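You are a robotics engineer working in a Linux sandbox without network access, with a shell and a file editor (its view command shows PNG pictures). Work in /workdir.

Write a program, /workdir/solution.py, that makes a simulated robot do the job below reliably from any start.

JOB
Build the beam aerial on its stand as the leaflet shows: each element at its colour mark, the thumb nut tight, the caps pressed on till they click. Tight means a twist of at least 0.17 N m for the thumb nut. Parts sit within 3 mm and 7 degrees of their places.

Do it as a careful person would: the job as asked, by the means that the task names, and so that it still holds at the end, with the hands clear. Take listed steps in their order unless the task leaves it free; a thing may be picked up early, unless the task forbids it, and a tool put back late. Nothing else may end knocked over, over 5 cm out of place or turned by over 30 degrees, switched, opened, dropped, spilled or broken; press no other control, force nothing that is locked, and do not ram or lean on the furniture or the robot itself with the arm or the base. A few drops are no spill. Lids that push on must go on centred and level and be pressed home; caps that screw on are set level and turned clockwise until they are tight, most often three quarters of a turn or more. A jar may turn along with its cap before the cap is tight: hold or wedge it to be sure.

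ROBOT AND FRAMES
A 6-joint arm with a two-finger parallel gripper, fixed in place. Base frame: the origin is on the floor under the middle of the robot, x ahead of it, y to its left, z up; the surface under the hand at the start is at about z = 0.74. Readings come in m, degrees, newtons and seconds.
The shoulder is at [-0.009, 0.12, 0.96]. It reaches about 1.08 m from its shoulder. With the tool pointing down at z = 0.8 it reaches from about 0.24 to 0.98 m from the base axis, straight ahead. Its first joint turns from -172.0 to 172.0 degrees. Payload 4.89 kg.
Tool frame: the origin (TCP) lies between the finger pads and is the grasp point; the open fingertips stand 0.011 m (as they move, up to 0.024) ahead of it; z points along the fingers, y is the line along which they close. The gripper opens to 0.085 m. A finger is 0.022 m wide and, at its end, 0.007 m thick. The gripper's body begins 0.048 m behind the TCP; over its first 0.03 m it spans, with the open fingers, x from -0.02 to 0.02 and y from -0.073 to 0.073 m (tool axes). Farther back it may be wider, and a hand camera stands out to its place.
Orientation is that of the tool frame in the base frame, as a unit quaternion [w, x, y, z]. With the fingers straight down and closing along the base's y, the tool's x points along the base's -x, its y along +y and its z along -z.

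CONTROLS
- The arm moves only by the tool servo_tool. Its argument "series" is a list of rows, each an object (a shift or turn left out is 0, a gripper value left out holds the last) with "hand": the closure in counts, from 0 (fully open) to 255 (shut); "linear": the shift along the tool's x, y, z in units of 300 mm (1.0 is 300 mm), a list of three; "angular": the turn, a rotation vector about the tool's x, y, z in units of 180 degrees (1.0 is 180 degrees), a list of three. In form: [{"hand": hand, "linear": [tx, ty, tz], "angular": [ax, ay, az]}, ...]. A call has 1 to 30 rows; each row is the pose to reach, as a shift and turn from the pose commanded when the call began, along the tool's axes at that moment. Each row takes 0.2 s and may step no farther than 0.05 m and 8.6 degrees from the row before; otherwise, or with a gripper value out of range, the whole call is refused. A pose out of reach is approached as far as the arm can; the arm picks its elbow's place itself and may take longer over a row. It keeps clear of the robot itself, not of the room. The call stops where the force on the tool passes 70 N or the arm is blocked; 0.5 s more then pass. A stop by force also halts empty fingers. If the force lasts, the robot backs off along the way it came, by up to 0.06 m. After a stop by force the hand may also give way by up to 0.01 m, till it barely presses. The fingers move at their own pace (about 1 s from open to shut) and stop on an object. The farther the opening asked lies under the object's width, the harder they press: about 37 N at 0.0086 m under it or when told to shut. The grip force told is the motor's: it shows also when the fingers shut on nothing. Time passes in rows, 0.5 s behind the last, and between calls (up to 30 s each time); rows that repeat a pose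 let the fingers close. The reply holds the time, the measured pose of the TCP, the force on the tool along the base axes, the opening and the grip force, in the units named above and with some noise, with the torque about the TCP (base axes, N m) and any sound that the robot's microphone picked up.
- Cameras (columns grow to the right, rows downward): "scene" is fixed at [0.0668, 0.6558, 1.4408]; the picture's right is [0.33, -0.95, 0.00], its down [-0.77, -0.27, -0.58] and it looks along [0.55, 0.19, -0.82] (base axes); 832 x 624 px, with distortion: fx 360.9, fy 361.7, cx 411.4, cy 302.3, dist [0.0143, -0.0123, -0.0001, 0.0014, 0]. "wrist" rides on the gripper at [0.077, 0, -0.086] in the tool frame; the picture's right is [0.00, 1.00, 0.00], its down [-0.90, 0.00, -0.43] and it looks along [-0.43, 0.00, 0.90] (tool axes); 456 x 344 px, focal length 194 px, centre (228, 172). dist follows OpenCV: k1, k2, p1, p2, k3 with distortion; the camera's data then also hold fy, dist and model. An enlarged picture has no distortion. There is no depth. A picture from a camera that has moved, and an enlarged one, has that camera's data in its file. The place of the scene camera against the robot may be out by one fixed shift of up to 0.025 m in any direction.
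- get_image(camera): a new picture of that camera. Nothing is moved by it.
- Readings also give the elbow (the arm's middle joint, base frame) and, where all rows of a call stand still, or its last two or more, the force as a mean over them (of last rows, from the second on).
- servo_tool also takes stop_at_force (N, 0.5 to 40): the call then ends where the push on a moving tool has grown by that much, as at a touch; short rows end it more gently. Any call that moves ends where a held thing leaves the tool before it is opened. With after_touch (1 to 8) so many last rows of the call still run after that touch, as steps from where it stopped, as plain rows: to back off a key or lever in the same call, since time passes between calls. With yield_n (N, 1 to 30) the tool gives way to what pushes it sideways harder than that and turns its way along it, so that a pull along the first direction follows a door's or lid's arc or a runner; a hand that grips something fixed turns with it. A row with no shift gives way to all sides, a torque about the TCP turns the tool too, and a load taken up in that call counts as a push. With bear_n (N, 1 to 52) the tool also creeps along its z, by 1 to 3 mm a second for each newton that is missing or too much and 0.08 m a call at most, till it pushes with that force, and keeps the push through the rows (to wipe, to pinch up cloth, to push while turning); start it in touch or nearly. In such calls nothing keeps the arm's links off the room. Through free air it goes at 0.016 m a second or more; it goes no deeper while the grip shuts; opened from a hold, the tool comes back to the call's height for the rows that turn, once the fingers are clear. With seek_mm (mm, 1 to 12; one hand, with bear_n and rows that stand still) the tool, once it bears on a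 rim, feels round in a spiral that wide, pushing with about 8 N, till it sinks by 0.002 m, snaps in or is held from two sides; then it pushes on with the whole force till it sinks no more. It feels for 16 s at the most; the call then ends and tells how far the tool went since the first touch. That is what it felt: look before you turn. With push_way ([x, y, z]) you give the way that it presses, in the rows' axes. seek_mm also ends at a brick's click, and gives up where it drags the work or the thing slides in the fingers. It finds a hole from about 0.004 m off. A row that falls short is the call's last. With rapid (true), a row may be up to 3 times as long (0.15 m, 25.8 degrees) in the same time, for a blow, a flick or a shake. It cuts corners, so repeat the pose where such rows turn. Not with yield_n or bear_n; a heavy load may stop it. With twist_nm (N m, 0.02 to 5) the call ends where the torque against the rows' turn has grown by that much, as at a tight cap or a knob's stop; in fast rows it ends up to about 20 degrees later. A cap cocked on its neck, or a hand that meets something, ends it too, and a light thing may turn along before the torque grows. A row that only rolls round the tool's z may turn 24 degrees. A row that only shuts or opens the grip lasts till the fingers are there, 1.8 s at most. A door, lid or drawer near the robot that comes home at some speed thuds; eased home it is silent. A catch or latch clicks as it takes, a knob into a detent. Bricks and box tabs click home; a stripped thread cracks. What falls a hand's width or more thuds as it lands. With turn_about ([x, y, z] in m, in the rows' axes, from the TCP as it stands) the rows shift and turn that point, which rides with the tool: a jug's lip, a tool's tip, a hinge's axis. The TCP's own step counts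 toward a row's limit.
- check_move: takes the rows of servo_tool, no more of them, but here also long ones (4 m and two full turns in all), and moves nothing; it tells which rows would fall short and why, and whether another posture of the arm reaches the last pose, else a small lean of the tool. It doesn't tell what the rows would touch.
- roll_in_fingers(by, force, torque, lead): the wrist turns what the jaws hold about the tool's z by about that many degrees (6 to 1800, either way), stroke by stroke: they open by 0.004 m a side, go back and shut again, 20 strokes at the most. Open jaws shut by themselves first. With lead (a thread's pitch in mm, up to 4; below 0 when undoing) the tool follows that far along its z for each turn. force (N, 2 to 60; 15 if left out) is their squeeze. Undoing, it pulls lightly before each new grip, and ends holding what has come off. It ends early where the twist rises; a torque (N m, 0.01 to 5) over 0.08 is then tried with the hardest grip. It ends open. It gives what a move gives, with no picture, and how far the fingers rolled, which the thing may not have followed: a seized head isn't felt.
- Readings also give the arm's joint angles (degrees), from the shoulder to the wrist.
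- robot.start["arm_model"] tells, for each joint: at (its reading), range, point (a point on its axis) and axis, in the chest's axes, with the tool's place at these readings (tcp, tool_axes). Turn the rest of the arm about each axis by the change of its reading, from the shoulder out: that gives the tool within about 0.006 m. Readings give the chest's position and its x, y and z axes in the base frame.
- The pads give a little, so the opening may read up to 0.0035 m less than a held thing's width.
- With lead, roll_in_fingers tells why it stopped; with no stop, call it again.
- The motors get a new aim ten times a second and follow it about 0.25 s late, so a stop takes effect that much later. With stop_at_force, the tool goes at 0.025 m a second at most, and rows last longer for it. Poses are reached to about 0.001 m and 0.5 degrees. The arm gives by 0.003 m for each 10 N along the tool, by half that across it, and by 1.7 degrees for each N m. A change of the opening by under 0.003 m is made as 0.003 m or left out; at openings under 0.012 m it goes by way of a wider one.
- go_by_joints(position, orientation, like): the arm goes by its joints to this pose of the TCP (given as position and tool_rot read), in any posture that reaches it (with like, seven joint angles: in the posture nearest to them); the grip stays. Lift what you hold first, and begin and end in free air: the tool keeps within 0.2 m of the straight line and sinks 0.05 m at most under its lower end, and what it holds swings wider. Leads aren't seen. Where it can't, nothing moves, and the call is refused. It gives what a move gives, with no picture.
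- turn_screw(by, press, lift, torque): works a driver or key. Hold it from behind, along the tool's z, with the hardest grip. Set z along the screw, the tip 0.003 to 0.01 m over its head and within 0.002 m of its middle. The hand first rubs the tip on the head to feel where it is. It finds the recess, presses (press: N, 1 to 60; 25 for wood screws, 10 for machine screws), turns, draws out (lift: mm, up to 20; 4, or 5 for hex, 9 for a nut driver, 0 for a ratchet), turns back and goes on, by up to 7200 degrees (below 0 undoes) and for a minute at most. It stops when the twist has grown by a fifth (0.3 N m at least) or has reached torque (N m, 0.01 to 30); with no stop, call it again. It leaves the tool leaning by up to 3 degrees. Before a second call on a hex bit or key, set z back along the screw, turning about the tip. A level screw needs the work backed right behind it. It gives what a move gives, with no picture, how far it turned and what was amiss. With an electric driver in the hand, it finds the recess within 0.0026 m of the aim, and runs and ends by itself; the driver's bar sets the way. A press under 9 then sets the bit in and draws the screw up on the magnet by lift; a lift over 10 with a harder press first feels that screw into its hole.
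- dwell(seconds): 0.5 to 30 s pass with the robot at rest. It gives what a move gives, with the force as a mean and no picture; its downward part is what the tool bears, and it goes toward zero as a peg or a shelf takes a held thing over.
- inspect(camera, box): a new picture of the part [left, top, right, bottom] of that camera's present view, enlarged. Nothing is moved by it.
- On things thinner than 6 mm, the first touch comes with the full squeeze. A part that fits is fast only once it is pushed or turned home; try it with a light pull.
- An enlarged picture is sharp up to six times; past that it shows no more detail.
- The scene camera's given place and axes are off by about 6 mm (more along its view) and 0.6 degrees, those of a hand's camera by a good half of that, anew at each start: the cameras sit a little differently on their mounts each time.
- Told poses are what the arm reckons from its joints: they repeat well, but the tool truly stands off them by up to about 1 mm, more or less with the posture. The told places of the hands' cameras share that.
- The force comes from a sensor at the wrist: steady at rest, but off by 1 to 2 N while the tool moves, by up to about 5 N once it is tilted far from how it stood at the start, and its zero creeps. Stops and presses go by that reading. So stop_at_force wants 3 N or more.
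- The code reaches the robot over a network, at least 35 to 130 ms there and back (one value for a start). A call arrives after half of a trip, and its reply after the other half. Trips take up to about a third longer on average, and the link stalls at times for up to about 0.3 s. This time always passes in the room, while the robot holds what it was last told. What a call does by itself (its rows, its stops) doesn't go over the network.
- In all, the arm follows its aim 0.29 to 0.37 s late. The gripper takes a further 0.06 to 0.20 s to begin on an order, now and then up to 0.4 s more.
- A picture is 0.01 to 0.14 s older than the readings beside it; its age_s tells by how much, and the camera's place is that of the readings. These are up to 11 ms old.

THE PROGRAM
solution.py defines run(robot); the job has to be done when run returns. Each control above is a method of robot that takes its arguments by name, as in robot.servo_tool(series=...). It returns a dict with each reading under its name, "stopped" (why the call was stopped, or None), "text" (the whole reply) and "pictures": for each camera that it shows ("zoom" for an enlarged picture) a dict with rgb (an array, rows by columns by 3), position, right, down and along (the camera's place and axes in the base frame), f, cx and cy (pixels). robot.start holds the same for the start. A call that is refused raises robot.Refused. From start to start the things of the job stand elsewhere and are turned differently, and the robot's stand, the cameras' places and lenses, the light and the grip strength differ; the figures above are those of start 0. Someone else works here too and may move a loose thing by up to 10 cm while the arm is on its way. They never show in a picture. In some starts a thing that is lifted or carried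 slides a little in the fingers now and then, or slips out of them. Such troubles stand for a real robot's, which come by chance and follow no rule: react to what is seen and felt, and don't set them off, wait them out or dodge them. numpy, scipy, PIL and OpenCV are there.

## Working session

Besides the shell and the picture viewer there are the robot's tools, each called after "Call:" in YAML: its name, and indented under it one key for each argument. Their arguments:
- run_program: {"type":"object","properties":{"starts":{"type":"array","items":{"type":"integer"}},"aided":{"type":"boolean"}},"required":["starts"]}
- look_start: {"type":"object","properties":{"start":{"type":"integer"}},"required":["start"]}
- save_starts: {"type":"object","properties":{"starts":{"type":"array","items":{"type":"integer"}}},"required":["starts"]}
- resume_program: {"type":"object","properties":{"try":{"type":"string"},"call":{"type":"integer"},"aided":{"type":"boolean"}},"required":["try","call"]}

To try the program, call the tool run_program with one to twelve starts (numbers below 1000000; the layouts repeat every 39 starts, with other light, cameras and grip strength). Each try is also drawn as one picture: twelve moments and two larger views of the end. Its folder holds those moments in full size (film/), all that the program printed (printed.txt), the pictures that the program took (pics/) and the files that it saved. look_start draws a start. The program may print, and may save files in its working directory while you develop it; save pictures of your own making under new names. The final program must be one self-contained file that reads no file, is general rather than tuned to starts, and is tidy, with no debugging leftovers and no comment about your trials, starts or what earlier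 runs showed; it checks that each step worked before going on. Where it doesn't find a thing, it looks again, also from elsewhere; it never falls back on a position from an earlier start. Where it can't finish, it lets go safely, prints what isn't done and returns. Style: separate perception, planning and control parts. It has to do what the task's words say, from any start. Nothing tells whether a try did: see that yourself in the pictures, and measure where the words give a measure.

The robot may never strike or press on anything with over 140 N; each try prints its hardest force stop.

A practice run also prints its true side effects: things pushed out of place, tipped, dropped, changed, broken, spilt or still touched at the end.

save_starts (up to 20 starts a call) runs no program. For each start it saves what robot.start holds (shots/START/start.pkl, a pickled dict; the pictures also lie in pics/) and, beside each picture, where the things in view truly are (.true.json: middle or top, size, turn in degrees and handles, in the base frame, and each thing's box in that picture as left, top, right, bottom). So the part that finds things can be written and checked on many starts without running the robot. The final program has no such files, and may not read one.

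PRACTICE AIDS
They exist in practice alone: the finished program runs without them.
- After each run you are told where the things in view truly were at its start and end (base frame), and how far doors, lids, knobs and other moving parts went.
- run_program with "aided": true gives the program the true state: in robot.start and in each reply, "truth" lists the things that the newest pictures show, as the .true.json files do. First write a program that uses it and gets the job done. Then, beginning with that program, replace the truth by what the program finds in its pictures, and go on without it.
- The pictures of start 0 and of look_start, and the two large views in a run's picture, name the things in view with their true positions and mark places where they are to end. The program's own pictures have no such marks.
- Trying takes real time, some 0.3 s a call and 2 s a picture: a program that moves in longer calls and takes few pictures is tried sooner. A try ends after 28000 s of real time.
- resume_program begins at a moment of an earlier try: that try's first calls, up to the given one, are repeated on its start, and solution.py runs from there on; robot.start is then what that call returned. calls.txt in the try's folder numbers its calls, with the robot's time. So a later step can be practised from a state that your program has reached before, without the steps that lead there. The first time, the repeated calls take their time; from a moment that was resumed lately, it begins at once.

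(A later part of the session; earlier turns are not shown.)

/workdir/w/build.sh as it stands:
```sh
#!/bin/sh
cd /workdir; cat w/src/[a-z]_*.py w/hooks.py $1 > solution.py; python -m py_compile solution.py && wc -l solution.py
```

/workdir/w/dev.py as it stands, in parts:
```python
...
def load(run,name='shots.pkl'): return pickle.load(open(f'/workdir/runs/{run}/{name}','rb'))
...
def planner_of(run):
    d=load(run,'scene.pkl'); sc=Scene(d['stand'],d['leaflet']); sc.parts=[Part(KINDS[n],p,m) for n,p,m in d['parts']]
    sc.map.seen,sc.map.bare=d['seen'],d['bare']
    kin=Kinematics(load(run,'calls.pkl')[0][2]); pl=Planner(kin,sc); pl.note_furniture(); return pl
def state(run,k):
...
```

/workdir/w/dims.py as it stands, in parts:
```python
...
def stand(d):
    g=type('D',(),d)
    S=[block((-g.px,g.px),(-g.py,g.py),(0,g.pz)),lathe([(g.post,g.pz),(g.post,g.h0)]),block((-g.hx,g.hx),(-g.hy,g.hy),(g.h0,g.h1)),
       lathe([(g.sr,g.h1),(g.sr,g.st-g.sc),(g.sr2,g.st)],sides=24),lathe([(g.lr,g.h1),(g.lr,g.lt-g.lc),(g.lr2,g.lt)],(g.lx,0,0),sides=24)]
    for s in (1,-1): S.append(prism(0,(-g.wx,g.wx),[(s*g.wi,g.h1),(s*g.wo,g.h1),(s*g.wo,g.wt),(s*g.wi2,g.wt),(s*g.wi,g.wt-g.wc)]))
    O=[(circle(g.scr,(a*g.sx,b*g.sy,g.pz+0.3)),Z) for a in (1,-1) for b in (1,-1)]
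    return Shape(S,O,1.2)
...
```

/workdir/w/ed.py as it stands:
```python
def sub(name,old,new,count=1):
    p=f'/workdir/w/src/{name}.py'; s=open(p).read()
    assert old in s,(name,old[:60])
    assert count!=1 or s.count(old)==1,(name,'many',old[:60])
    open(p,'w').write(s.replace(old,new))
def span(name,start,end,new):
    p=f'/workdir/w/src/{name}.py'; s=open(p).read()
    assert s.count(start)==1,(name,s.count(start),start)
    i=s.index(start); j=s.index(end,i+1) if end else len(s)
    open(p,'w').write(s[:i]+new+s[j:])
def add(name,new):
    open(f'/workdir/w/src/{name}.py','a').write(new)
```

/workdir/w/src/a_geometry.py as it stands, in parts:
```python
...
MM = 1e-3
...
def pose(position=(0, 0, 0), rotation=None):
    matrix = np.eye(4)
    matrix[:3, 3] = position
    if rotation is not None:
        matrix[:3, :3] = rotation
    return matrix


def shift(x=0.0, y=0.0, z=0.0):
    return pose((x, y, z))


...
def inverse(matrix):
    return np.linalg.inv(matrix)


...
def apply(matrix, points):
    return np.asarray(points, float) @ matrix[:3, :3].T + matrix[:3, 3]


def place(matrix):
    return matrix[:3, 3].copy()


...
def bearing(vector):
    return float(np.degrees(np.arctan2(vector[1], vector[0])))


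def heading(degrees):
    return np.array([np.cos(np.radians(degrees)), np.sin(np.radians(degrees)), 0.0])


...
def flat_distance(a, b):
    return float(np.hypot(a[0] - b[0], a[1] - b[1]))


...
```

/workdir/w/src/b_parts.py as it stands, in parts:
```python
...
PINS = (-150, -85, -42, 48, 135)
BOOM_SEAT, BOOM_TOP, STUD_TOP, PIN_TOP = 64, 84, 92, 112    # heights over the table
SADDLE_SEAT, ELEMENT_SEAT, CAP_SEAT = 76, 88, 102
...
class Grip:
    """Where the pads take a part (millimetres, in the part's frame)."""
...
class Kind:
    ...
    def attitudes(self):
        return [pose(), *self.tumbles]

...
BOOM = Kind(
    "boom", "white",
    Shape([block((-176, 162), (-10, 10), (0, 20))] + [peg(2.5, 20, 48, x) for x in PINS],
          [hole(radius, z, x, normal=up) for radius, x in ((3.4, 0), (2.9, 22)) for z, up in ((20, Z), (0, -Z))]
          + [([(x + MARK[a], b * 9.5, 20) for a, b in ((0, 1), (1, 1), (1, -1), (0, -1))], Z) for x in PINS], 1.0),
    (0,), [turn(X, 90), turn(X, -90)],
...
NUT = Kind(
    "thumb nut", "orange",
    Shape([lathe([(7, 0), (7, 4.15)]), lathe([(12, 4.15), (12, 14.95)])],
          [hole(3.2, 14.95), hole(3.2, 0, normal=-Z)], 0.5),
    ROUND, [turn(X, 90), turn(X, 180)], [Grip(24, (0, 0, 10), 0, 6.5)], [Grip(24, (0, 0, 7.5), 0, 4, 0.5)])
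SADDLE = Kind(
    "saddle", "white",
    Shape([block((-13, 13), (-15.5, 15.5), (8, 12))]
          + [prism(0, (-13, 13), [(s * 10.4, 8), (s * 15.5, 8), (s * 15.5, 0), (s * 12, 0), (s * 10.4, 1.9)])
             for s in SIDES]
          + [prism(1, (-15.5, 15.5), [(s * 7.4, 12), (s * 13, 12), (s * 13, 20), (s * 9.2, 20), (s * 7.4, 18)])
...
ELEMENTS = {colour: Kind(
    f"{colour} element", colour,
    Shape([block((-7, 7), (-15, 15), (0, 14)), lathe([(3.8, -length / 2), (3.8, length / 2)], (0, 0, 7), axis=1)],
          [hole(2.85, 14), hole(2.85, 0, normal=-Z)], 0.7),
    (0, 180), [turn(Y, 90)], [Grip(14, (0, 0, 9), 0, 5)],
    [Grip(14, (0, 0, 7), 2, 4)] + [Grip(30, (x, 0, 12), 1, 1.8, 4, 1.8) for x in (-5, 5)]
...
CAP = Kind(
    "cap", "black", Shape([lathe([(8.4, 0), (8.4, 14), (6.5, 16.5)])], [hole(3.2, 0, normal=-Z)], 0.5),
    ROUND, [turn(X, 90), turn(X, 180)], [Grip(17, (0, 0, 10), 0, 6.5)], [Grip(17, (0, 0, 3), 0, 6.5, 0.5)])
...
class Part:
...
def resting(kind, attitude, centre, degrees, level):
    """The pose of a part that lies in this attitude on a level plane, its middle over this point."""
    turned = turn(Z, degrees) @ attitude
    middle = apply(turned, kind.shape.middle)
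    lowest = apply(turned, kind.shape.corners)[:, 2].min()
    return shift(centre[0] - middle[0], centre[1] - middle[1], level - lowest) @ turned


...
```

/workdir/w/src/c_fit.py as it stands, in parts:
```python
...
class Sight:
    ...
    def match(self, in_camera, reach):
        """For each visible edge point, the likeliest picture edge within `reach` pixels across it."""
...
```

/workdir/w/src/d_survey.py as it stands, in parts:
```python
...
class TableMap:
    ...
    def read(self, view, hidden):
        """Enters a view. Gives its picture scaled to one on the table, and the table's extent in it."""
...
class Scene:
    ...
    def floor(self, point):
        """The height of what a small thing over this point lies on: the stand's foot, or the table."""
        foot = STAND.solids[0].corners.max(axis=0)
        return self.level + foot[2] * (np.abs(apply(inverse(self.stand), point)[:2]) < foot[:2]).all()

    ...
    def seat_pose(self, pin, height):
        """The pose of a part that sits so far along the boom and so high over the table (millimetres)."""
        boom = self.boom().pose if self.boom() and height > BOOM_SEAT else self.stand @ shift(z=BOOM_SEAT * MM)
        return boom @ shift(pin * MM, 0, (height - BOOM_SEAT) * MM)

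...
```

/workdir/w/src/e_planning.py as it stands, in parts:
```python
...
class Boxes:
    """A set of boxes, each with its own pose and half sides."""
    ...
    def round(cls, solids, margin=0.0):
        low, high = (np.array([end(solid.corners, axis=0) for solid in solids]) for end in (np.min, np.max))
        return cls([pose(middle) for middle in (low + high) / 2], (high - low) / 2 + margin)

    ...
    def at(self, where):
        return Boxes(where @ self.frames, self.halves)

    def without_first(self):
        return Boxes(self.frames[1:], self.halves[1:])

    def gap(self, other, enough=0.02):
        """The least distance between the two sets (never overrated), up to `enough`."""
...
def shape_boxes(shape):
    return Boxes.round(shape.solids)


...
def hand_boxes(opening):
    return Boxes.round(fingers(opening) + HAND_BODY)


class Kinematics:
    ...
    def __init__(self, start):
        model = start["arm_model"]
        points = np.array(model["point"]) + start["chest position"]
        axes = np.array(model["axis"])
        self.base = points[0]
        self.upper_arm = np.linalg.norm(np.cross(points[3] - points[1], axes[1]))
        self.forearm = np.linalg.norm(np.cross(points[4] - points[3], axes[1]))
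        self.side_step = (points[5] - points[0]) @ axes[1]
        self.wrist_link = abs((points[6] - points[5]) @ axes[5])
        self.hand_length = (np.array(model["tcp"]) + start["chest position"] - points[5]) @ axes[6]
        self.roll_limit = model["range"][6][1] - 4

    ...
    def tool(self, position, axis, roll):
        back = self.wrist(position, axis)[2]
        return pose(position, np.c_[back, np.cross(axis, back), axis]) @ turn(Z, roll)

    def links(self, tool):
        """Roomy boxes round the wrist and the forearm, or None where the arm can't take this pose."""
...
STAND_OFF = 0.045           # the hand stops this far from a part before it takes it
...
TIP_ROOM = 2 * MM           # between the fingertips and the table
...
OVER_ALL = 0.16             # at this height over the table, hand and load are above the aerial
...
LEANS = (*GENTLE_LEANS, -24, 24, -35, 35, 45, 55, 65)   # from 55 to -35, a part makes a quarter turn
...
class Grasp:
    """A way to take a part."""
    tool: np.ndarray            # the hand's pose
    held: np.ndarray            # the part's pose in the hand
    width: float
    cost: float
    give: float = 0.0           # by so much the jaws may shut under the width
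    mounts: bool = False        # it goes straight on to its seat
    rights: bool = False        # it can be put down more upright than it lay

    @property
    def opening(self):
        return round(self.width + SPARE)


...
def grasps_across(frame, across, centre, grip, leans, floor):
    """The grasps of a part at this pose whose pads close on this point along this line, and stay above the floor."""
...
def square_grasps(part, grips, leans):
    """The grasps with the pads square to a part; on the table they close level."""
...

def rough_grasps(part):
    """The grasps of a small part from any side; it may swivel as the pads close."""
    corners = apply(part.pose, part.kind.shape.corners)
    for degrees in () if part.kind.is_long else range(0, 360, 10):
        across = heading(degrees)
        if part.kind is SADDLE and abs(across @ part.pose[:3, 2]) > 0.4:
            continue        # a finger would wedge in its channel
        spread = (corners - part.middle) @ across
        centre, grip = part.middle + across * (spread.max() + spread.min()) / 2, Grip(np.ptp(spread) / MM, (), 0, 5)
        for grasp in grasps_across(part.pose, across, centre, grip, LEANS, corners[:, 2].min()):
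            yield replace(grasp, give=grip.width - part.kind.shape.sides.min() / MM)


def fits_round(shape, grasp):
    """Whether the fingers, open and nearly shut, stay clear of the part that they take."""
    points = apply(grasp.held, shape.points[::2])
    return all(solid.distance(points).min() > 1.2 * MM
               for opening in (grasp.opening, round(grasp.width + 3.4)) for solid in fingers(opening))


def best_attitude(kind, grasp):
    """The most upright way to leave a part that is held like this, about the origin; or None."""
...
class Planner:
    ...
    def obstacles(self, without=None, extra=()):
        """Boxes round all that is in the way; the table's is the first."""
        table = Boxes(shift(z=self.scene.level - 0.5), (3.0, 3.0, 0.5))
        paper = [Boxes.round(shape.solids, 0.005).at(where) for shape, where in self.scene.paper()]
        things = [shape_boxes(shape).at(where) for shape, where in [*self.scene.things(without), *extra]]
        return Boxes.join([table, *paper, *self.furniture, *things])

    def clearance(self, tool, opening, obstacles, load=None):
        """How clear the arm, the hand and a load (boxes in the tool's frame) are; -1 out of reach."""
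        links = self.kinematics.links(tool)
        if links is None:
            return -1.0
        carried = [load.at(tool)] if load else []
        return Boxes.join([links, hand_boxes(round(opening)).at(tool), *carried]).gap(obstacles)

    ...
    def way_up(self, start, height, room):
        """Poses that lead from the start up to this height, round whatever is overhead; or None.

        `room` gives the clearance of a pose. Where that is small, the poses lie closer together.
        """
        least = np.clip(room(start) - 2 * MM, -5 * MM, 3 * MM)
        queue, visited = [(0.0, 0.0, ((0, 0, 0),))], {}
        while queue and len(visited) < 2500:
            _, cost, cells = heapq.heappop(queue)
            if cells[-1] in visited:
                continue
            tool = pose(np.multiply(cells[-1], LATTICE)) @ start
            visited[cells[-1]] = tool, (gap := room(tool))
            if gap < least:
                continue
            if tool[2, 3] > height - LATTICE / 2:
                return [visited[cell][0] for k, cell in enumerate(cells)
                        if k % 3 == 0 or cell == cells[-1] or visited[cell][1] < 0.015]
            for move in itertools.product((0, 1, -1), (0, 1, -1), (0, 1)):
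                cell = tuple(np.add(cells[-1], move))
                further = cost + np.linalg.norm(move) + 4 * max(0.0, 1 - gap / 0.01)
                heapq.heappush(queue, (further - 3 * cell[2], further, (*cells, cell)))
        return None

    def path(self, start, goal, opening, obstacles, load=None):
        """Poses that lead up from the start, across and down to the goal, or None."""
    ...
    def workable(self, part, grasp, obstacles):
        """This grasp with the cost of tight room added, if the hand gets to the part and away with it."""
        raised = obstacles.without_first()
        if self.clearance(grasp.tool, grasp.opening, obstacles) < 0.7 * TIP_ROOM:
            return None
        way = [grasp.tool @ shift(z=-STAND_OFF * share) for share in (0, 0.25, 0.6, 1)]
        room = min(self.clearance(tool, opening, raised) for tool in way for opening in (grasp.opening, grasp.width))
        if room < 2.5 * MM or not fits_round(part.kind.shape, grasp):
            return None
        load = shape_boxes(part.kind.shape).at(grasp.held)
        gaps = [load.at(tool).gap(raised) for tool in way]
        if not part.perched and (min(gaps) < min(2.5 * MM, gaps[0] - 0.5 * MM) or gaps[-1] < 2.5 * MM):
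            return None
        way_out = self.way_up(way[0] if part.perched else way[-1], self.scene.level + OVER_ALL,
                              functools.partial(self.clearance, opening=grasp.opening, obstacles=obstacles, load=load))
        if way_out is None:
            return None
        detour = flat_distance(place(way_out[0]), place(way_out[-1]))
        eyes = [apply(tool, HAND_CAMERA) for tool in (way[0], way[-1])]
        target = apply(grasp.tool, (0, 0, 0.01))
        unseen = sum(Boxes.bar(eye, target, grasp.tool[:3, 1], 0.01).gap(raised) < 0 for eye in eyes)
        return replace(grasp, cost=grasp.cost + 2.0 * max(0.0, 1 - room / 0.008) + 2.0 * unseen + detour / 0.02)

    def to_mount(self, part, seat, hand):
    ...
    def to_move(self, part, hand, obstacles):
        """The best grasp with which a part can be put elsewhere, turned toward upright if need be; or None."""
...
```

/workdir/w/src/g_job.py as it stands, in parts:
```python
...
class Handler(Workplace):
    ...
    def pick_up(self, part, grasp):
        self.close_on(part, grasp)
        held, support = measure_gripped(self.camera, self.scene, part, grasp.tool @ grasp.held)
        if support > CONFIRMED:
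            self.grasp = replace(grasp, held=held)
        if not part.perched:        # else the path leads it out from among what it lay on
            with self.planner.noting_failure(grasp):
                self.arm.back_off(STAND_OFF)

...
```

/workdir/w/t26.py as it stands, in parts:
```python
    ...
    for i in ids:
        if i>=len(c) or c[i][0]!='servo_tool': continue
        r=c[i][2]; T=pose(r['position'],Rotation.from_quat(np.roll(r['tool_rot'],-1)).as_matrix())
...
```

```bash
cd /workdir && cat > w/t30.py <<'E'
exec(open('/workdir/w/dev.py').read())
if len(sys.argv)>3: exec(open(sys.argv[3]).read())
pl=planner_of(sys.argv[1]); sc=pl.scene; hand=pl.kinematics.tool(np.array([.4,.4,1.0]),-Z,0)
order=[(BOOM,0,BOOM_SEAT),(NUT,0,BOOM_TOP)]+[(SADDLE,p,SADDLE_SEAT) for p in PINS]+[(k,p,ELEMENT_SEAT) for p,k in zip(PINS,ELEMENTS.values())]+[(CAP,p,CAP_SEAT) for p in PINS]
sc.parts=[]; k,p,h=order[0]; boom=Part(BOOM,sc.seat_pose(0,BOOM_SEAT),True)
rng=np.random.default_rng(0); T=[]
sign=np.sign(apply(inverse(sc.stand),pl.kinematics.base)[1]); print('robot side y',sign)
for name,stages in (('nut',[1]),('saddle',range(2,7)),('element',range(7,12)),('cap',range(12,17))):
    bad=[];n=0
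    while n<int(sys.argv[2]):
        st=rng.choice(list(stages)); sc.parts=[boom]; sc.parts+=[Part(k,sc.seat_pose(p,h),True) for k,p,h in order[1:st]]
        kind,pin,_=order[st]; x,y=np.array([pin,0])+rng.normal(0,1,2)*(60,55)
        c=apply(sc.stand,(x*MM,y*MM,0)); a=rng.integers(len(kind.attitudes)); p=Part(kind,resting(kind,kind.attitudes[a],c,rng.uniform(0,360),sc.floor(c))); deg=0
        ob=pl.obstacles()
        if shape_boxes(kind.shape).at(shift(z=MM)@p.pose).gap(ob.without_first())<0: continue
        n+=1; t=time.time(); g=pl.to_move(p,hand,ob); T.append(time.time()-t)
        if not g: bad.append((round(x),round(y*sign),int(a)))
    print(name,len(bad),'/',n,bad,flush=True)
print(np.mean(T),max(T))
E
(python w/t30.py 024_start43 50 > w/o1.txt & python w/t30.py 024_start42 50 > w/o2.txt; wait); cat w/o1.txt w/o2.txt
```

```text
robot side y -1.0
nut 11 / 50 [(-32, -20, 0), (-27, -12, 2), (-10, -30, 2), (-30, -18, 2), (23, 32, 2), (-63, -15, 1), (20, -23, 0), (-18, 29, 2), (37, 11, 2), (-29, -9, 1), (34, 0, 1)]
saddle 5 / 50 [(99, 27, 2), (-101, 1, 2), (-125, 21, 2), (46, -15, 0), (-63, -24, 1)]
element 11 / 50 [(22, -18, 1), (-17, -25, 0), (-102, -8, 1), (-36, 11, 1), (-117, -10, 0), (-14, -36, 0), (-3, -30, 1), (-13, -30, 1), (-106, -90, 1), (41, -16, 1), (29, 19, 1)]
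cap 19 / 50 [(-23, 17, 2), (84, -31, 2), (-86, -35, 0), (-103, 35, 1), (-117, 38, 0), (44, 1, 1), (92, 3, 2), (-61, -20, 2), (-32, -5, 2), (-88, 26, 0), (88, -23, 1), (-44, -10, 2), (-5, 31, 0), (-103, -62, 2), (-70, -16, 2), (-102, -17, 0), (62, 2, 1), (-35, -37, 2), (78, -32, 0)]
0.4438802409172058 1.9674301147460938
robot side y -1.0
nut 14 / 50 [(-32, -20, 0), (-27, -12, 2), (-10, -30, 2), (79, -20, 0), (-30, -18, 2), (23, 32, 2), (70, -43, 0), (-85, -14, 2), (-63, -15, 1), (20, -23, 0), (-18, 29, 2), (37, 11, 2), (-29, -9, 1), (34, 0, 1)]
saddle 8 / 50 [(99, 27, 2), (-102, -47, 2), (-101, 1, 2), (77, -31, 2), (-125, 21, 2), (46, -15, 0), (-63, -24, 1), (-88, -10, 0)]
element 13 / 50 [(22, -18, 1), (-17, -25, 0), (-102, -8, 1), (-36, 11, 1), (-117, -10, 0), (-14, -36, 0), (116, -33, 1), (-3, -30, 1), (-13, -30, 1), (-106, -90, 1), (117, -57, 0), (41, -16, 1), (29, 19, 1)]
cap 25 / 50 [(-23, 17, 2), (-130, -29, 0), (84, -31, 2), (-86, -35, 0), (-103, 35, 1), (-117, 38, 0), (44, 1, 1), (-140, -28, 1), (82, -44, 2), (92, 3, 2), (-61, -20, 2), (-32, -5, 2), (-88, 26, 0), (109, -30, 1), (88, -23, 1), (-44, -10, 2), (-5, 31, 0), (-127, -74, 2), (-103, -62, 2), (-70, -16, 2), (-102, -17, 0), (62, 2, 1), (-35, -37, 2), (78, -32, 0), (-81, -97, 1)]
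0.4382704448699951 1.7061595916748047
```

```bash
cd /workdir && cat > w/t31.py <<'E'
exec(open('/workdir/w/dev.py').read())
import os,re
tot=0
for f in sorted(glob.glob('/workdir/runs/*/log.txt')):
    run=f.split('/')[-2]
    if int(run[:3])<int(sys.argv[1]) or run[:3] in ('019','020','022','023','016','017') or not os.path.exists(f.replace('log.txt','scene.pkl')): continue
    tot+=1
    c=load(run,'calls.pkl'); S=load(run,'scene.pkl')['stand']; L=open(f).read().splitlines()
    for j,l in enumerate(L):
        m=re.match(r'\s+#(\d+) t=(\S+) servo_tool (\d+).*row (\d+): the held thing left',l)
        if m:
            i=int(m[1]); g=[x for x in L[:j] if x.startswith('grasp')][-1]
            if '7.500' in g: continue
            k=max(q for q in range(i) if c[q][0]=='servo_tool' and c[q][1]['series'][0].get('hand')==255)
            print(run,g[6:22],'row',m[4],'/',m[3],'t since grip',round(c[i][2]['time_s']-c[k][2]['time_s'],1),'dist',round(flat_distance(c[i][2]['position'],c[k][2]['position']),3),'at',np.round(apply(inverse(S),c[i][2]['position'])/MM))
print(tot)
E
python w/t31.py 10
```

```text
010_start0 boom 20 30 2.311 row 5 / 13 t since grip 3.5 dist 0.019 at [ 10. -59. 160.]
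011_start2 thumb nut 23 33  row 3 / 3 t since grip 22.1 dist 0.33 at [  8.   3. 113.]
012_start78 boom 20 30 2.314 row 5 / 13 t since grip 3.4 dist 0.017 at [ 11. -61. 160.]
012_start78 cap 17 27 0.002  row 10 / 24 t since grip 4.1 dist 0.184 at [238.  27. 151.]
013_start117 cap 17 27 1.500  row 7 / 15 t since grip 4.1 dist 0.087 at [ 58.  62. 184.]
018_start26 boom 20 2.199 Tr row 29 / 30 t since grip 8.4 dist 0.211 at [-30. -16. 158.]
021_start44 saddle 31 1.815  row 16 / 24 t since grip 6.1 dist 0.276 at [190.  -4. 151.]
021_start48 thumb nut 24 0.5 row 6 / 13 t since grip 4.6 dist 0.142 at [241.  30.  69.]
024_start43 thumb nut 24 0.1 row 17 / 20 t since grip 6.0 dist 0.225 at [ 31. -15. 151.]
024_start52 blue element 14  row 9 / 18 t since grip 4.4 dist 0.177 at [-165.   28.  152.]
37
```

```bash
cd /workdir && cat > w/e1.py <<'E'
exec(open('/workdir/w/ed.py').read())
span('e_planning','def rough_grasps(part):','def fits_round','''def rough_grasps(part):
    """The grasps of a small part from any side, by its middle or just by its top; it may swivel as the pads close."""
    corners = apply(part.pose, part.kind.shape.corners)
    floor, top = corners[:, 2].min(), corners[:, 2].max()
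    for degrees in () if part.kind.is_long else range(0, 360, 10):
        across = heading(degrees)
        if part.kind is SADDLE and abs(across @ part.pose[:3, 2]) > 0.4:
            continue        # a finger would wedge in its channel
        spread = (corners - part.middle) @ across
        middle, width = part.middle + across * (spread.max() + spread.min()) / 2, np.ptp(spread) / MM
        for centre, grip in ((middle, Grip(width, (), 0, 5)), (np.r_[middle[:2], top - 3 * MM], Grip(width, (), 0, 2.5, 3))):
            for grasp in grasps_across(part.pose, across, centre, grip, LEANS, floor):
                yield replace(grasp, give=width - part.kind.shape.sides.min() / MM)


''')
sub('e_planning','if room < 2.5 * MM or not fits_round','if room < 0.9 * TIP_ROOM or not fits_round')
E
python w/e1.py; (python w/t30.py 024_start43 50 > w/o1.txt & python w/t30.py 024_start42 50 > w/o2.txt; wait); cat w/o1.txt w/o2.txt; python w/t29.py 024_start43 1 nut | tail -2
```

```text
robot side y -1.0
nut 5 / 50 [(-27, -12, 2), (-30, -18, 2), (37, 11, 2), (-29, -9, 1), (34, 0, 1)]
saddle 4 / 50 [(99, 27, 2), (-101, 1, 2), (-125, 21, 2), (-63, -24, 1)]
element 10 / 50 [(22, -18, 1), (-17, -25, 0), (-102, -8, 1), (-36, 11, 1), (-117, -10, 0), (-14, -36, 0), (-13, -30, 1), (-106, -90, 1), (41, -16, 1), (29, 19, 1)]
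cap 15 / 50 [(-23, 17, 2), (-86, -35, 0), (-103, 35, 1), (44, 1, 1), (92, 3, 2), (-61, -20, 2), (-32, -5, 2), (-88, 26, 0), (-44, -10, 2), (-103, -62, 2), (-70, -16, 2), (-102, -17, 0), (62, 2, 1), (-35, -37, 2), (78, -32, 0)]
0.6083104515075684 3.216265916824341
robot side y -1.0
nut 10 / 50 [(-32, -20, 0), (-27, -12, 2), (79, -20, 0), (-30, -18, 2), (-85, -14, 2), (-63, -15, 1), (20, -23, 0), (37, 11, 2), (-29, -9, 1), (34, 0, 1)]
saddle 8 / 50 [(99, 27, 2), (-102, -47, 2), (-101, 1, 2), (77, -31, 2), (-125, 21, 2), (46, -15, 0), (-63, -24, 1), (-88, -10, 0)]
element 13 / 50 [(22, -18, 1), (-17, -25, 0), (-102, -8, 1), (-36, 11, 1), (-117, -10, 0), (-14, -36, 0), (116, -33, 1), (-3, -30, 1), (-13, -30, 1), (-106, -90, 1), (117, -57, 0), (41, -16, 1), (29, 19, 1)]
cap 23 / 50 [(-23, 17, 2), (-130, -29, 0), (84, -31, 2), (-86, -35, 0), (-103, 35, 1), (44, 1, 1), (-140, -28, 1), (82, -44, 2), (92, 3, 2), (-61, -20, 2), (-32, -5, 2), (-88, 26, 0), (109, -30, 1), (88, -23, 1), (-44, -10, 2), (-127, -74, 2), (-103, -62, 2), (-70, -16, 2), (-102, -17, 0), (62, 2, 1), (-35, -37, 2), (78, -32, 0), (-81, -97, 1)]
0.6346134269237518 2.8184797763824463
Counter({('hit', True): 845, ('reach', True): 70, ('links', True): 67, ('room', True): 2})
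Counter({('hit', True): 1261, ('links', True): 126, ('reach', True): 91, ('room', True): 52, ('ok', True): 18})
```

```bash
cd /workdir && cat > w/t32.py <<'E'
exec(open('/workdir/w/dev.py').read())
pl=planner_of(sys.argv[1]); sc=pl.scene; hand=pl.kinematics.tool(np.array([.4,.4,1.0]),-Z,0)
order=[(BOOM,0,BOOM_SEAT),(NUT,0,BOOM_TOP)]+[(SADDLE,p,SADDLE_SEAT) for p in PINS]+[(k,p,ELEMENT_SEAT) for p,k in zip(PINS,ELEMENTS.values())]+[(CAP,p,CAP_SEAT) for p in PINS]
sc.parts=[]; boom=Part(BOOM,sc.seat_pose(0,BOOM_SEAT),True)
rng=np.random.default_rng(0); T=[]
sign=np.sign(apply(inverse(sc.stand),pl.kinematics.base)[1])
print('radius',flat_distance(place(sc.stand),pl.kinematics.base), 'robot in stand',apply(inverse(sc.stand),pl.kinematics.base))
HN=['pad','pad','back','back','knuckle','knuckle','body146','body90','body80','camera']
for name,stages in (('nut',[1]),('saddle',range(2,7)),('element',range(7,12)),('cap',range(12,17))):
    n=0
    while n<int(sys.argv[2]):
        st=rng.choice(list(stages)); sc.parts=[boom]; sc.parts+=[Part(k,sc.seat_pose(p,h),True) for k,p,h in order[1:st]]
        kind,pin,_=order[st]; x,y=np.array([pin,0])+rng.normal(0,1,2)*(60,55)
        c=apply(sc.stand,(x*MM,y*MM,0)); a=rng.integers(len(kind.attitudes)); yaw=rng.uniform(0,360); p=Part(kind,resting(kind,kind.attitudes[a],c,yaw,sc.floor(c)))
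        ob=pl.obstacles()
        if shape_boxes(kind.shape).at(shift(z=MM)@p.pose).gap(ob.without_first())<0: continue
        n+=1
        if pl.to_move(p,hand,ob): continue
        raised=ob.without_first(); best=[]
        for g in itertools.chain(square_grasps(p,kind.grips+kind.other_grips,LEANS),rough_grasps(p)):
            H=hand_boxes(g.opening).at(g.tool)
            if H.gap(ob)<-0.006: continue
            gaps=[Boxes(H.frames[i],H.halves[i]).gap(ob) for i in range(10)]; L=pl.kinematics.links(g.tool)
            lg=L.gap(ob) if L else -1
            if not fits_round(kind.shape,g): continue
            best.append((min(gaps),HN[int(np.argmin(gaps))],lg,np.degrees(np.arccos(-g.tool[2,2])),bearing(apply(pose(rotation=sc.stand[:3,:3].T),g.tool[:3,2])),best_attitude(kind,g) is not None,pl.workable(p,g,ob) is not None))
        ok=[b for b in best if b[0]>0.0014]
        b=max(ok,key=lambda b:b[2]) if ok else max(best,default=None)
        print(name,round(x),round(y*sign),a,round((yaw-bearing(sc.stand[:3,0]))%180),'handok',len(ok), b and f'{b[0]/MM:.1f} {b[1]} links {b[2]/MM:.0f} lean {b[3]:.0f} dir {b[4]:.0f} att {b[5]} work {b[6]}',flush=True)
E
python w/t32.py 024_start42 50
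```

```text
radius 0.7747617675128289 robot in stand [ 0.0621 -0.7723  0.2199]
nut -32 -20 0 83 handok 26 2.2 pad links -1000 lean 24 dir -82 att True work False
nut -27 -12 2 5 handok 0 -1.4 pad links -1000 lean 45 dir -65 att True work False
nut 79 -20 0 1 handok 147 2.7 pad links 20 lean 24 dir -89 att True work False
nut -30 -18 2 117 handok 10 1.9 pad links -1000 lean 55 dir -63 att True work False
nut -85 -14 2 157 handok 115 2.5 body90 links 20 lean 24 dir -95 att True work False
nut -63 -15 1 14 handok 59 3.9 pad links -1000 lean 45 dir -105 att True work False
nut 20 -23 0 61 handok 46 2.7 pad links 20 lean 24 dir -104 att True work False
nut 37 11 2 67 handok 3 1.8 body146 links -30 lean 65 dir 125 att True work False
nut -29 -9 1 68 handok 0 1.0 body146 links -1000 lean 65 dir -55 att True work False
nut 34 0 1 70 handok 0 -1.1 pad links -36 lean 65 dir 115 att True work False
saddle 99 27 2 2 handok 0 -0.5 body146 links 20 lean 65 dir 165 att True work False
saddle -102 -47 2 152 handok 43 2.6 body146 links -1000 lean 35 dir -45 att True work False
saddle -101 1 2 14 handok 0 -5.0 body146 links -22 lean 65 dir 35 att True work False
saddle 77 -31 2 59 handok 105 3.0 pad links 20 lean 24 dir -105 att True work False
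saddle -125 21 2 149 handok 0 -1.0 body146 links -1000 lean 65 dir -15 att True work False
saddle 46 -15 0 77 handok 30 3.1 pad links 20 lean 24 dir -95 att True work False
saddle -63 -24 1 76 handok 0 None
saddle -88 -10 0 58 handok 105 1.5 body90 links -3 lean 55 dir 75 att True work False
element 22 -18 1 8 handok 24 3.9 pad links 20 lean 24 dir 98 att True work False
element -17 -25 0 85 handok 0 -0.6 body146 links -1000 lean 45 dir -95 att True work False
element -102 -8 1 139 handok 0 -0.2 body146 links 20 lean 24 dir -131 att True work False
element -36 11 1 11 handok 18 8.1 pad links 20 lean 24 dir 101 att True work False
element -117 -10 0 35 handok 0 1.1 body146 links -19 lean 65 dir 35 att True work False
element -14 -36 0 106 handok 0 None
element 116 -33 1 1 handok 6 2.1 pad links -1000 lean 65 dir 91 att True work False
element -3 -30 1 56 handok 3 3.4 pad links -1000 lean 35 dir -124 att True work False
element -13 -30 1 80 handok 0 None
element -106 -90 1 54 handok 16 2.2 pad links -1000 lean 45 dir -36 att True work False
element 117 -57 0 24 handok 20 3.4 pad links -1000 lean 35 dir -156 att True work False
element 41 -16 1 149 handok 8 6.7 body146 links -1000 lean 24 dir -121 att True work False
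element 29 19 1 159 handok 16 8.1 pad links 20 lean 24 dir 69 att True work False
cap -23 17 2 24 handok 0 -0.5 body80 links -1000 lean 65 dir 75 att True work False
cap -130 -29 0 36 handok 35 2.7 pad links -11 lean 65 dir 5 att True work False
cap 84 -31 2 43 handok 15 2.3 pad links -1000 lean 45 dir -92 att True work False
cap -86 -35 0 162 handok 1 1.7 body146 links -1000 lean 45 dir -95 att True work False
cap -103 35 1 90 handok 51 3.8 body146 links 1 lean 55 dir 105 att True work False
cap 44 1 1 90 handok 1 2.0 body146 links -40 lean 65 dir 115 att True work False
cap -140 -28 1 3 handok 70 3.0 pad links -2 lean 65 dir 5 att True work False
cap 82 -44 2 154 handok 32 2.3 pad links -1000 lean 55 dir -41 att True work False
cap 92 3 2 54 handok 1 1.8 body80 links -50 lean 65 dir 95 att True work False
cap -61 -20 2 175 handok 0 -4.9 body146 links -1000 lean 55 dir -125 att True work False
cap -32 -5 2 168 handok 0 None
cap -88 26 0 150 handok 32 3.3 body80 links -43 lean 65 dir 115 att True work False
cap 109 -30 1 140 handok 49 1.6 body146 links 20 lean 65 dir 175 att True work False
cap 88 -23 1 150 handok 4 3.0 pad links -1000 lean 65 dir -145 att True work False
cap -44 -10 2 152 handok 0 -4.2 body146 links -1000 lean 55 dir -105 att True work False
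cap -127 -74 2 132 handok 219 1.7 body146 links -1000 lean 35 dir -18 att True work False
cap -103 -62 2 23 handok 89 2.3 pad links -1000 lean 45 dir -67 att True work False
cap -70 -16 2 151 handok 0 -5.5 body80 links -1000 lean 55 dir -125 att True work False
cap -102 -17 0 141 handok 0 -1.6 body80 links -1000 lean 65 dir -25 att True work False
cap 62 2 1 73 handok 2 3.2 body80 links -43 lean 65 dir 105 att True work False
cap -35 -37 2 62 handok 2 2.1 body146 links -1000 lean 45 dir -95 att True work False
cap 78 -32 0 96 handok 13 2.3 pad links -1000 lean 45 dir -84 att True work False
cap -81 -97 1 23 handok 207 2.4 pad links -1000 lean 35 dir -67 att True work False
```

```bash
cd /workdir && python - <<'E'
s=open('w/t32.py').read()
i=s.index("        raised=ob.without_first(); best=[]")
s=s[:i]+'''        raised=ob.without_first(); import collections; why=collections.Counter()
        for g in itertools.chain(square_grasps(p,kind.grips+kind.other_grips,LEANS),rough_grasps(p)):
            if pl.clearance(g.tool,g.opening,ob)<0.7*TIP_ROOM or not fits_round(kind.shape,g): continue
            way=[g.tool@shift(z=-STAND_OFF*s) for s in (0,.25,.6,1)]
            rooms=[min(pl.clearance(t,o,raised) for o in (g.opening,g.width)) for t in way]
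            load_=shape_boxes(kind.shape).at(g.held); gaps=[load_.at(t).gap(raised) for t in way]
            r=('reach' if min(rooms)==-1 else 'room')+str(int(np.argmax(np.array(rooms)<1.8*MM))) if min(rooms)<1.8*MM else 'load' if (min(gaps)<min(2.5*MM,gaps[0]-0.5*MM) or gaps[-1]<2.5*MM) else 'ok' if pl.workable(p,g,ob) else 'wayout'
            why[r]+=1
        if why: print(name,round(x),round(y*sign),a,dict(why),flush=True)
'''
open('w/t33.py','w').write(s)
E
(python w/t33.py 024_start43 50 > w/o1.txt & python w/t33.py 024_start42 50 > w/o2.txt; wait); cat w/o1.txt w/o2.txt
```

```text
radius 0.6328316936841375 robot in stand [ 0.1119 -0.6229  0.2202]
nut -30 -18 2 {'room0': 2}
element 22 -18 1 {'load': 20, 'reach3': 2}
element -36 11 1 {'load': 14}
element 41 -16 1 {'load': 8}
element 29 19 1 {'load': 12}
cap -103 35 1 {'room0': 1}
cap -103 -62 2 {'room0': 2}
cap 78 -32 0 {'room0': 1, 'reach3': 2, 'reach0': 1, 'reach1': 5}
radius 0.7747617675128289 robot in stand [ 0.0621 -0.7723  0.2199]
nut 79 -20 0 {'reach1': 12, 'reach2': 13}
nut -85 -14 2 {'reach1': 1}
nut 20 -23 0 {'reach1': 4, 'reach0': 1}
saddle 77 -31 2 {'reach1': 3, 'room0': 1}
saddle 46 -15 0 {'reach2': 1, 'reach1': 1}
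element 22 -18 1 {'load': 16}
element -36 11 1 {'load': 10}
element 29 19 1 {'load': 12}
cap 109 -30 1 {'room0': 1, 'reach0': 1, 'reach2': 1}
```

```bash
cd /workdir && cat > w/e1.py <<'E'
exec(open('/workdir/w/ed.py').read())
span('e_planning','''        if not part.perched and (min(gaps)''','''        if way_out is None:''','''        direct = min(gaps) >= min(2.5 * MM, gaps[0] - 0.5 * MM) and gaps[-1] >= 2.5 * MM
        way_out = self.way_up(way[-1] if direct else way[0], self.scene.level + OVER_ALL,
                              functools.partial(self.clearance, opening=grasp.opening, obstacles=obstacles, load=load))
''')
sub('e_planning','''        return replace(grasp, cost=grasp.cost + 2.0 * max(0.0, 1 - room / 0.008) + 2.0 * unseen + detour / 0.02)
''','''        cost = 2.0 * max(0.0, 1 - room / 0.008) + 2.0 * unseen + detour / 0.02 + 4.0 * (not direct)
        return replace(grasp, cost=grasp.cost + cost, direct=direct)
''')
sub('e_planning','''    mounts: bool = False        # it goes straight on to its seat
''','''    direct: bool = True         # the hand can back straight off with the part
    mounts: bool = False        # it goes straight on to its seat
''')
sub('e_planning','''            if gap < least:
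''','''            if gap < max(least, min(MM, least + 1.5 * MM * (len(cells) - 1))):
''')
sub('g_job','''        if not part.perched:        # else the path leads it out from among what it lay on
''','''        if grasp.direct:
''')
E
python w/e1.py; python w/t27.py | cut -c1-150 | grep -v Counter | head -30; (python w/t30.py 024_start43 50 > w/o1.txt & python w/t30.py 024_start42 50 > w/o2.txt; wait); cat w/o1.txt w/o2.txt
```

```text
GIVE UP the green element lies where the hand can't get at it
0.5940310955047607
44.95732782829721 7.5 [ 0.2199  0.6931 -0.6864] [-0.0172  0.0464  0.007 ] False
Placing(pose=array([[-0.    , -0.866 , -0.5   ,  0.3553],
       [ 0.    , -0.5   ,  0.866 ,  0.6633],
       [-1.    ,  0.    ,  0.    ,  0.7458],
       [ 0.    ,  0.    ,  0.    ,  1.    ]]), drop=np.float64(0.0035353742088297686), cost=1.0651432145679476) 0.3029632568359375
[array([-10.,   0.,  10.]), array([-10., -10.,  20.]), array([-20., -10.,  30.]), array([-30., -10.,  40.]), array([-30., -10.,  50.]), array([-30., -
GIVE UP the gold element lies where the hand can't get at it
0.4631979465484619
23.880486278788428 7.5 [ 0.6456 -0.4568 -0.612 ] [0.     0.0655 0.0239] True
Placing(pose=array([[-1.    , -0.    ,  0.    ,  0.8919],
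       [ 0.    , -1.    ,  0.    ,  0.2303],
       [ 0.    ,  0.    ,  1.    ,  0.7391],
       [ 0.    ,  0.    ,  0.    ,  1.    ]]), drop=np.float64(0.004468251426887731), cost=0.39573522189078636) 0.5520970821380615
[array([10., 10., 10.]), array([10., 10., 20.]), array([10., 10., 30.]), array([31., -3., 30.]), array([ 53., -16.,  30.]), array([ 73., -31.,  31.]),
robot side y -1.0
nut 5 / 50 [(-27, -12, 2), (-30, -18, 2), (37, 11, 2), (-29, -9, 1), (34, 0, 1)]
saddle 4 / 50 [(99, 27, 2), (-101, 1, 2), (-125, 21, 2), (-63, -24, 1)]
element 6 / 50 [(-17, -25, 0), (-102, -8, 1), (-117, -10, 0), (-14, -36, 0), (-13, -30, 1), (-106, -90, 1)]
cap 15 / 50 [(-23, 17, 2), (-86, -35, 0), (-103, 35, 1), (44, 1, 1), (92, 3, 2), (-61, -20, 2), (-32, -5, 2), (-88, 26, 0), (-44, -10, 2), (-103, -62, 2), (-70, -16, 2), (-102, -17, 0), (62, 2, 1), (-35, -37, 2), (78, -32, 0)]
0.5922626376152038 4.747889757156372
robot side y -1.0
nut 10 / 50 [(-32, -20, 0), (-27, -12, 2), (79, -20, 0), (-30, -18, 2), (-85, -14, 2), (-63, -15, 1), (20, -23, 0), (37, 11, 2), (-29, -9, 1), (34, 0, 1)]
saddle 8 / 50 [(99, 27, 2), (-102, -47, 2), (-101, 1, 2), (77, -31, 2), (-125, 21, 2), (46, -15, 0), (-63, -24, 1), (-88, -10, 0)]
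element 10 / 50 [(-17, -25, 0), (-102, -8, 1), (-117, -10, 0), (-14, -36, 0), (116, -33, 1), (-3, -30, 1), (-13, -30, 1), (-106, -90, 1), (117, -57, 0), (41, -16, 1)]
cap 23 / 50 [(-23, 17, 2), (-130, -29, 0), (84, -31, 2), (-86, -35, 0), (-103, 35, 1), (44, 1, 1), (-140, -28, 1), (82, -44, 2), (92, 3, 2), (-61, -20, 2), (-32, -5, 2), (-88, 26, 0), (109, -30, 1), (88, -23, 1), (-44, -10, 2), (-127, -74, 2), (-103, -62, 2), (-70, -16, 2), (-102, -17, 0), (62, 2, 1), (-35, -37, 2), (78, -32, 0), (-81, -97, 1)]
0.6084319281578064 6.921421051025391
```

```bash
cd /workdir && sh w/build.sh
```

```text
2245 solution.py
```

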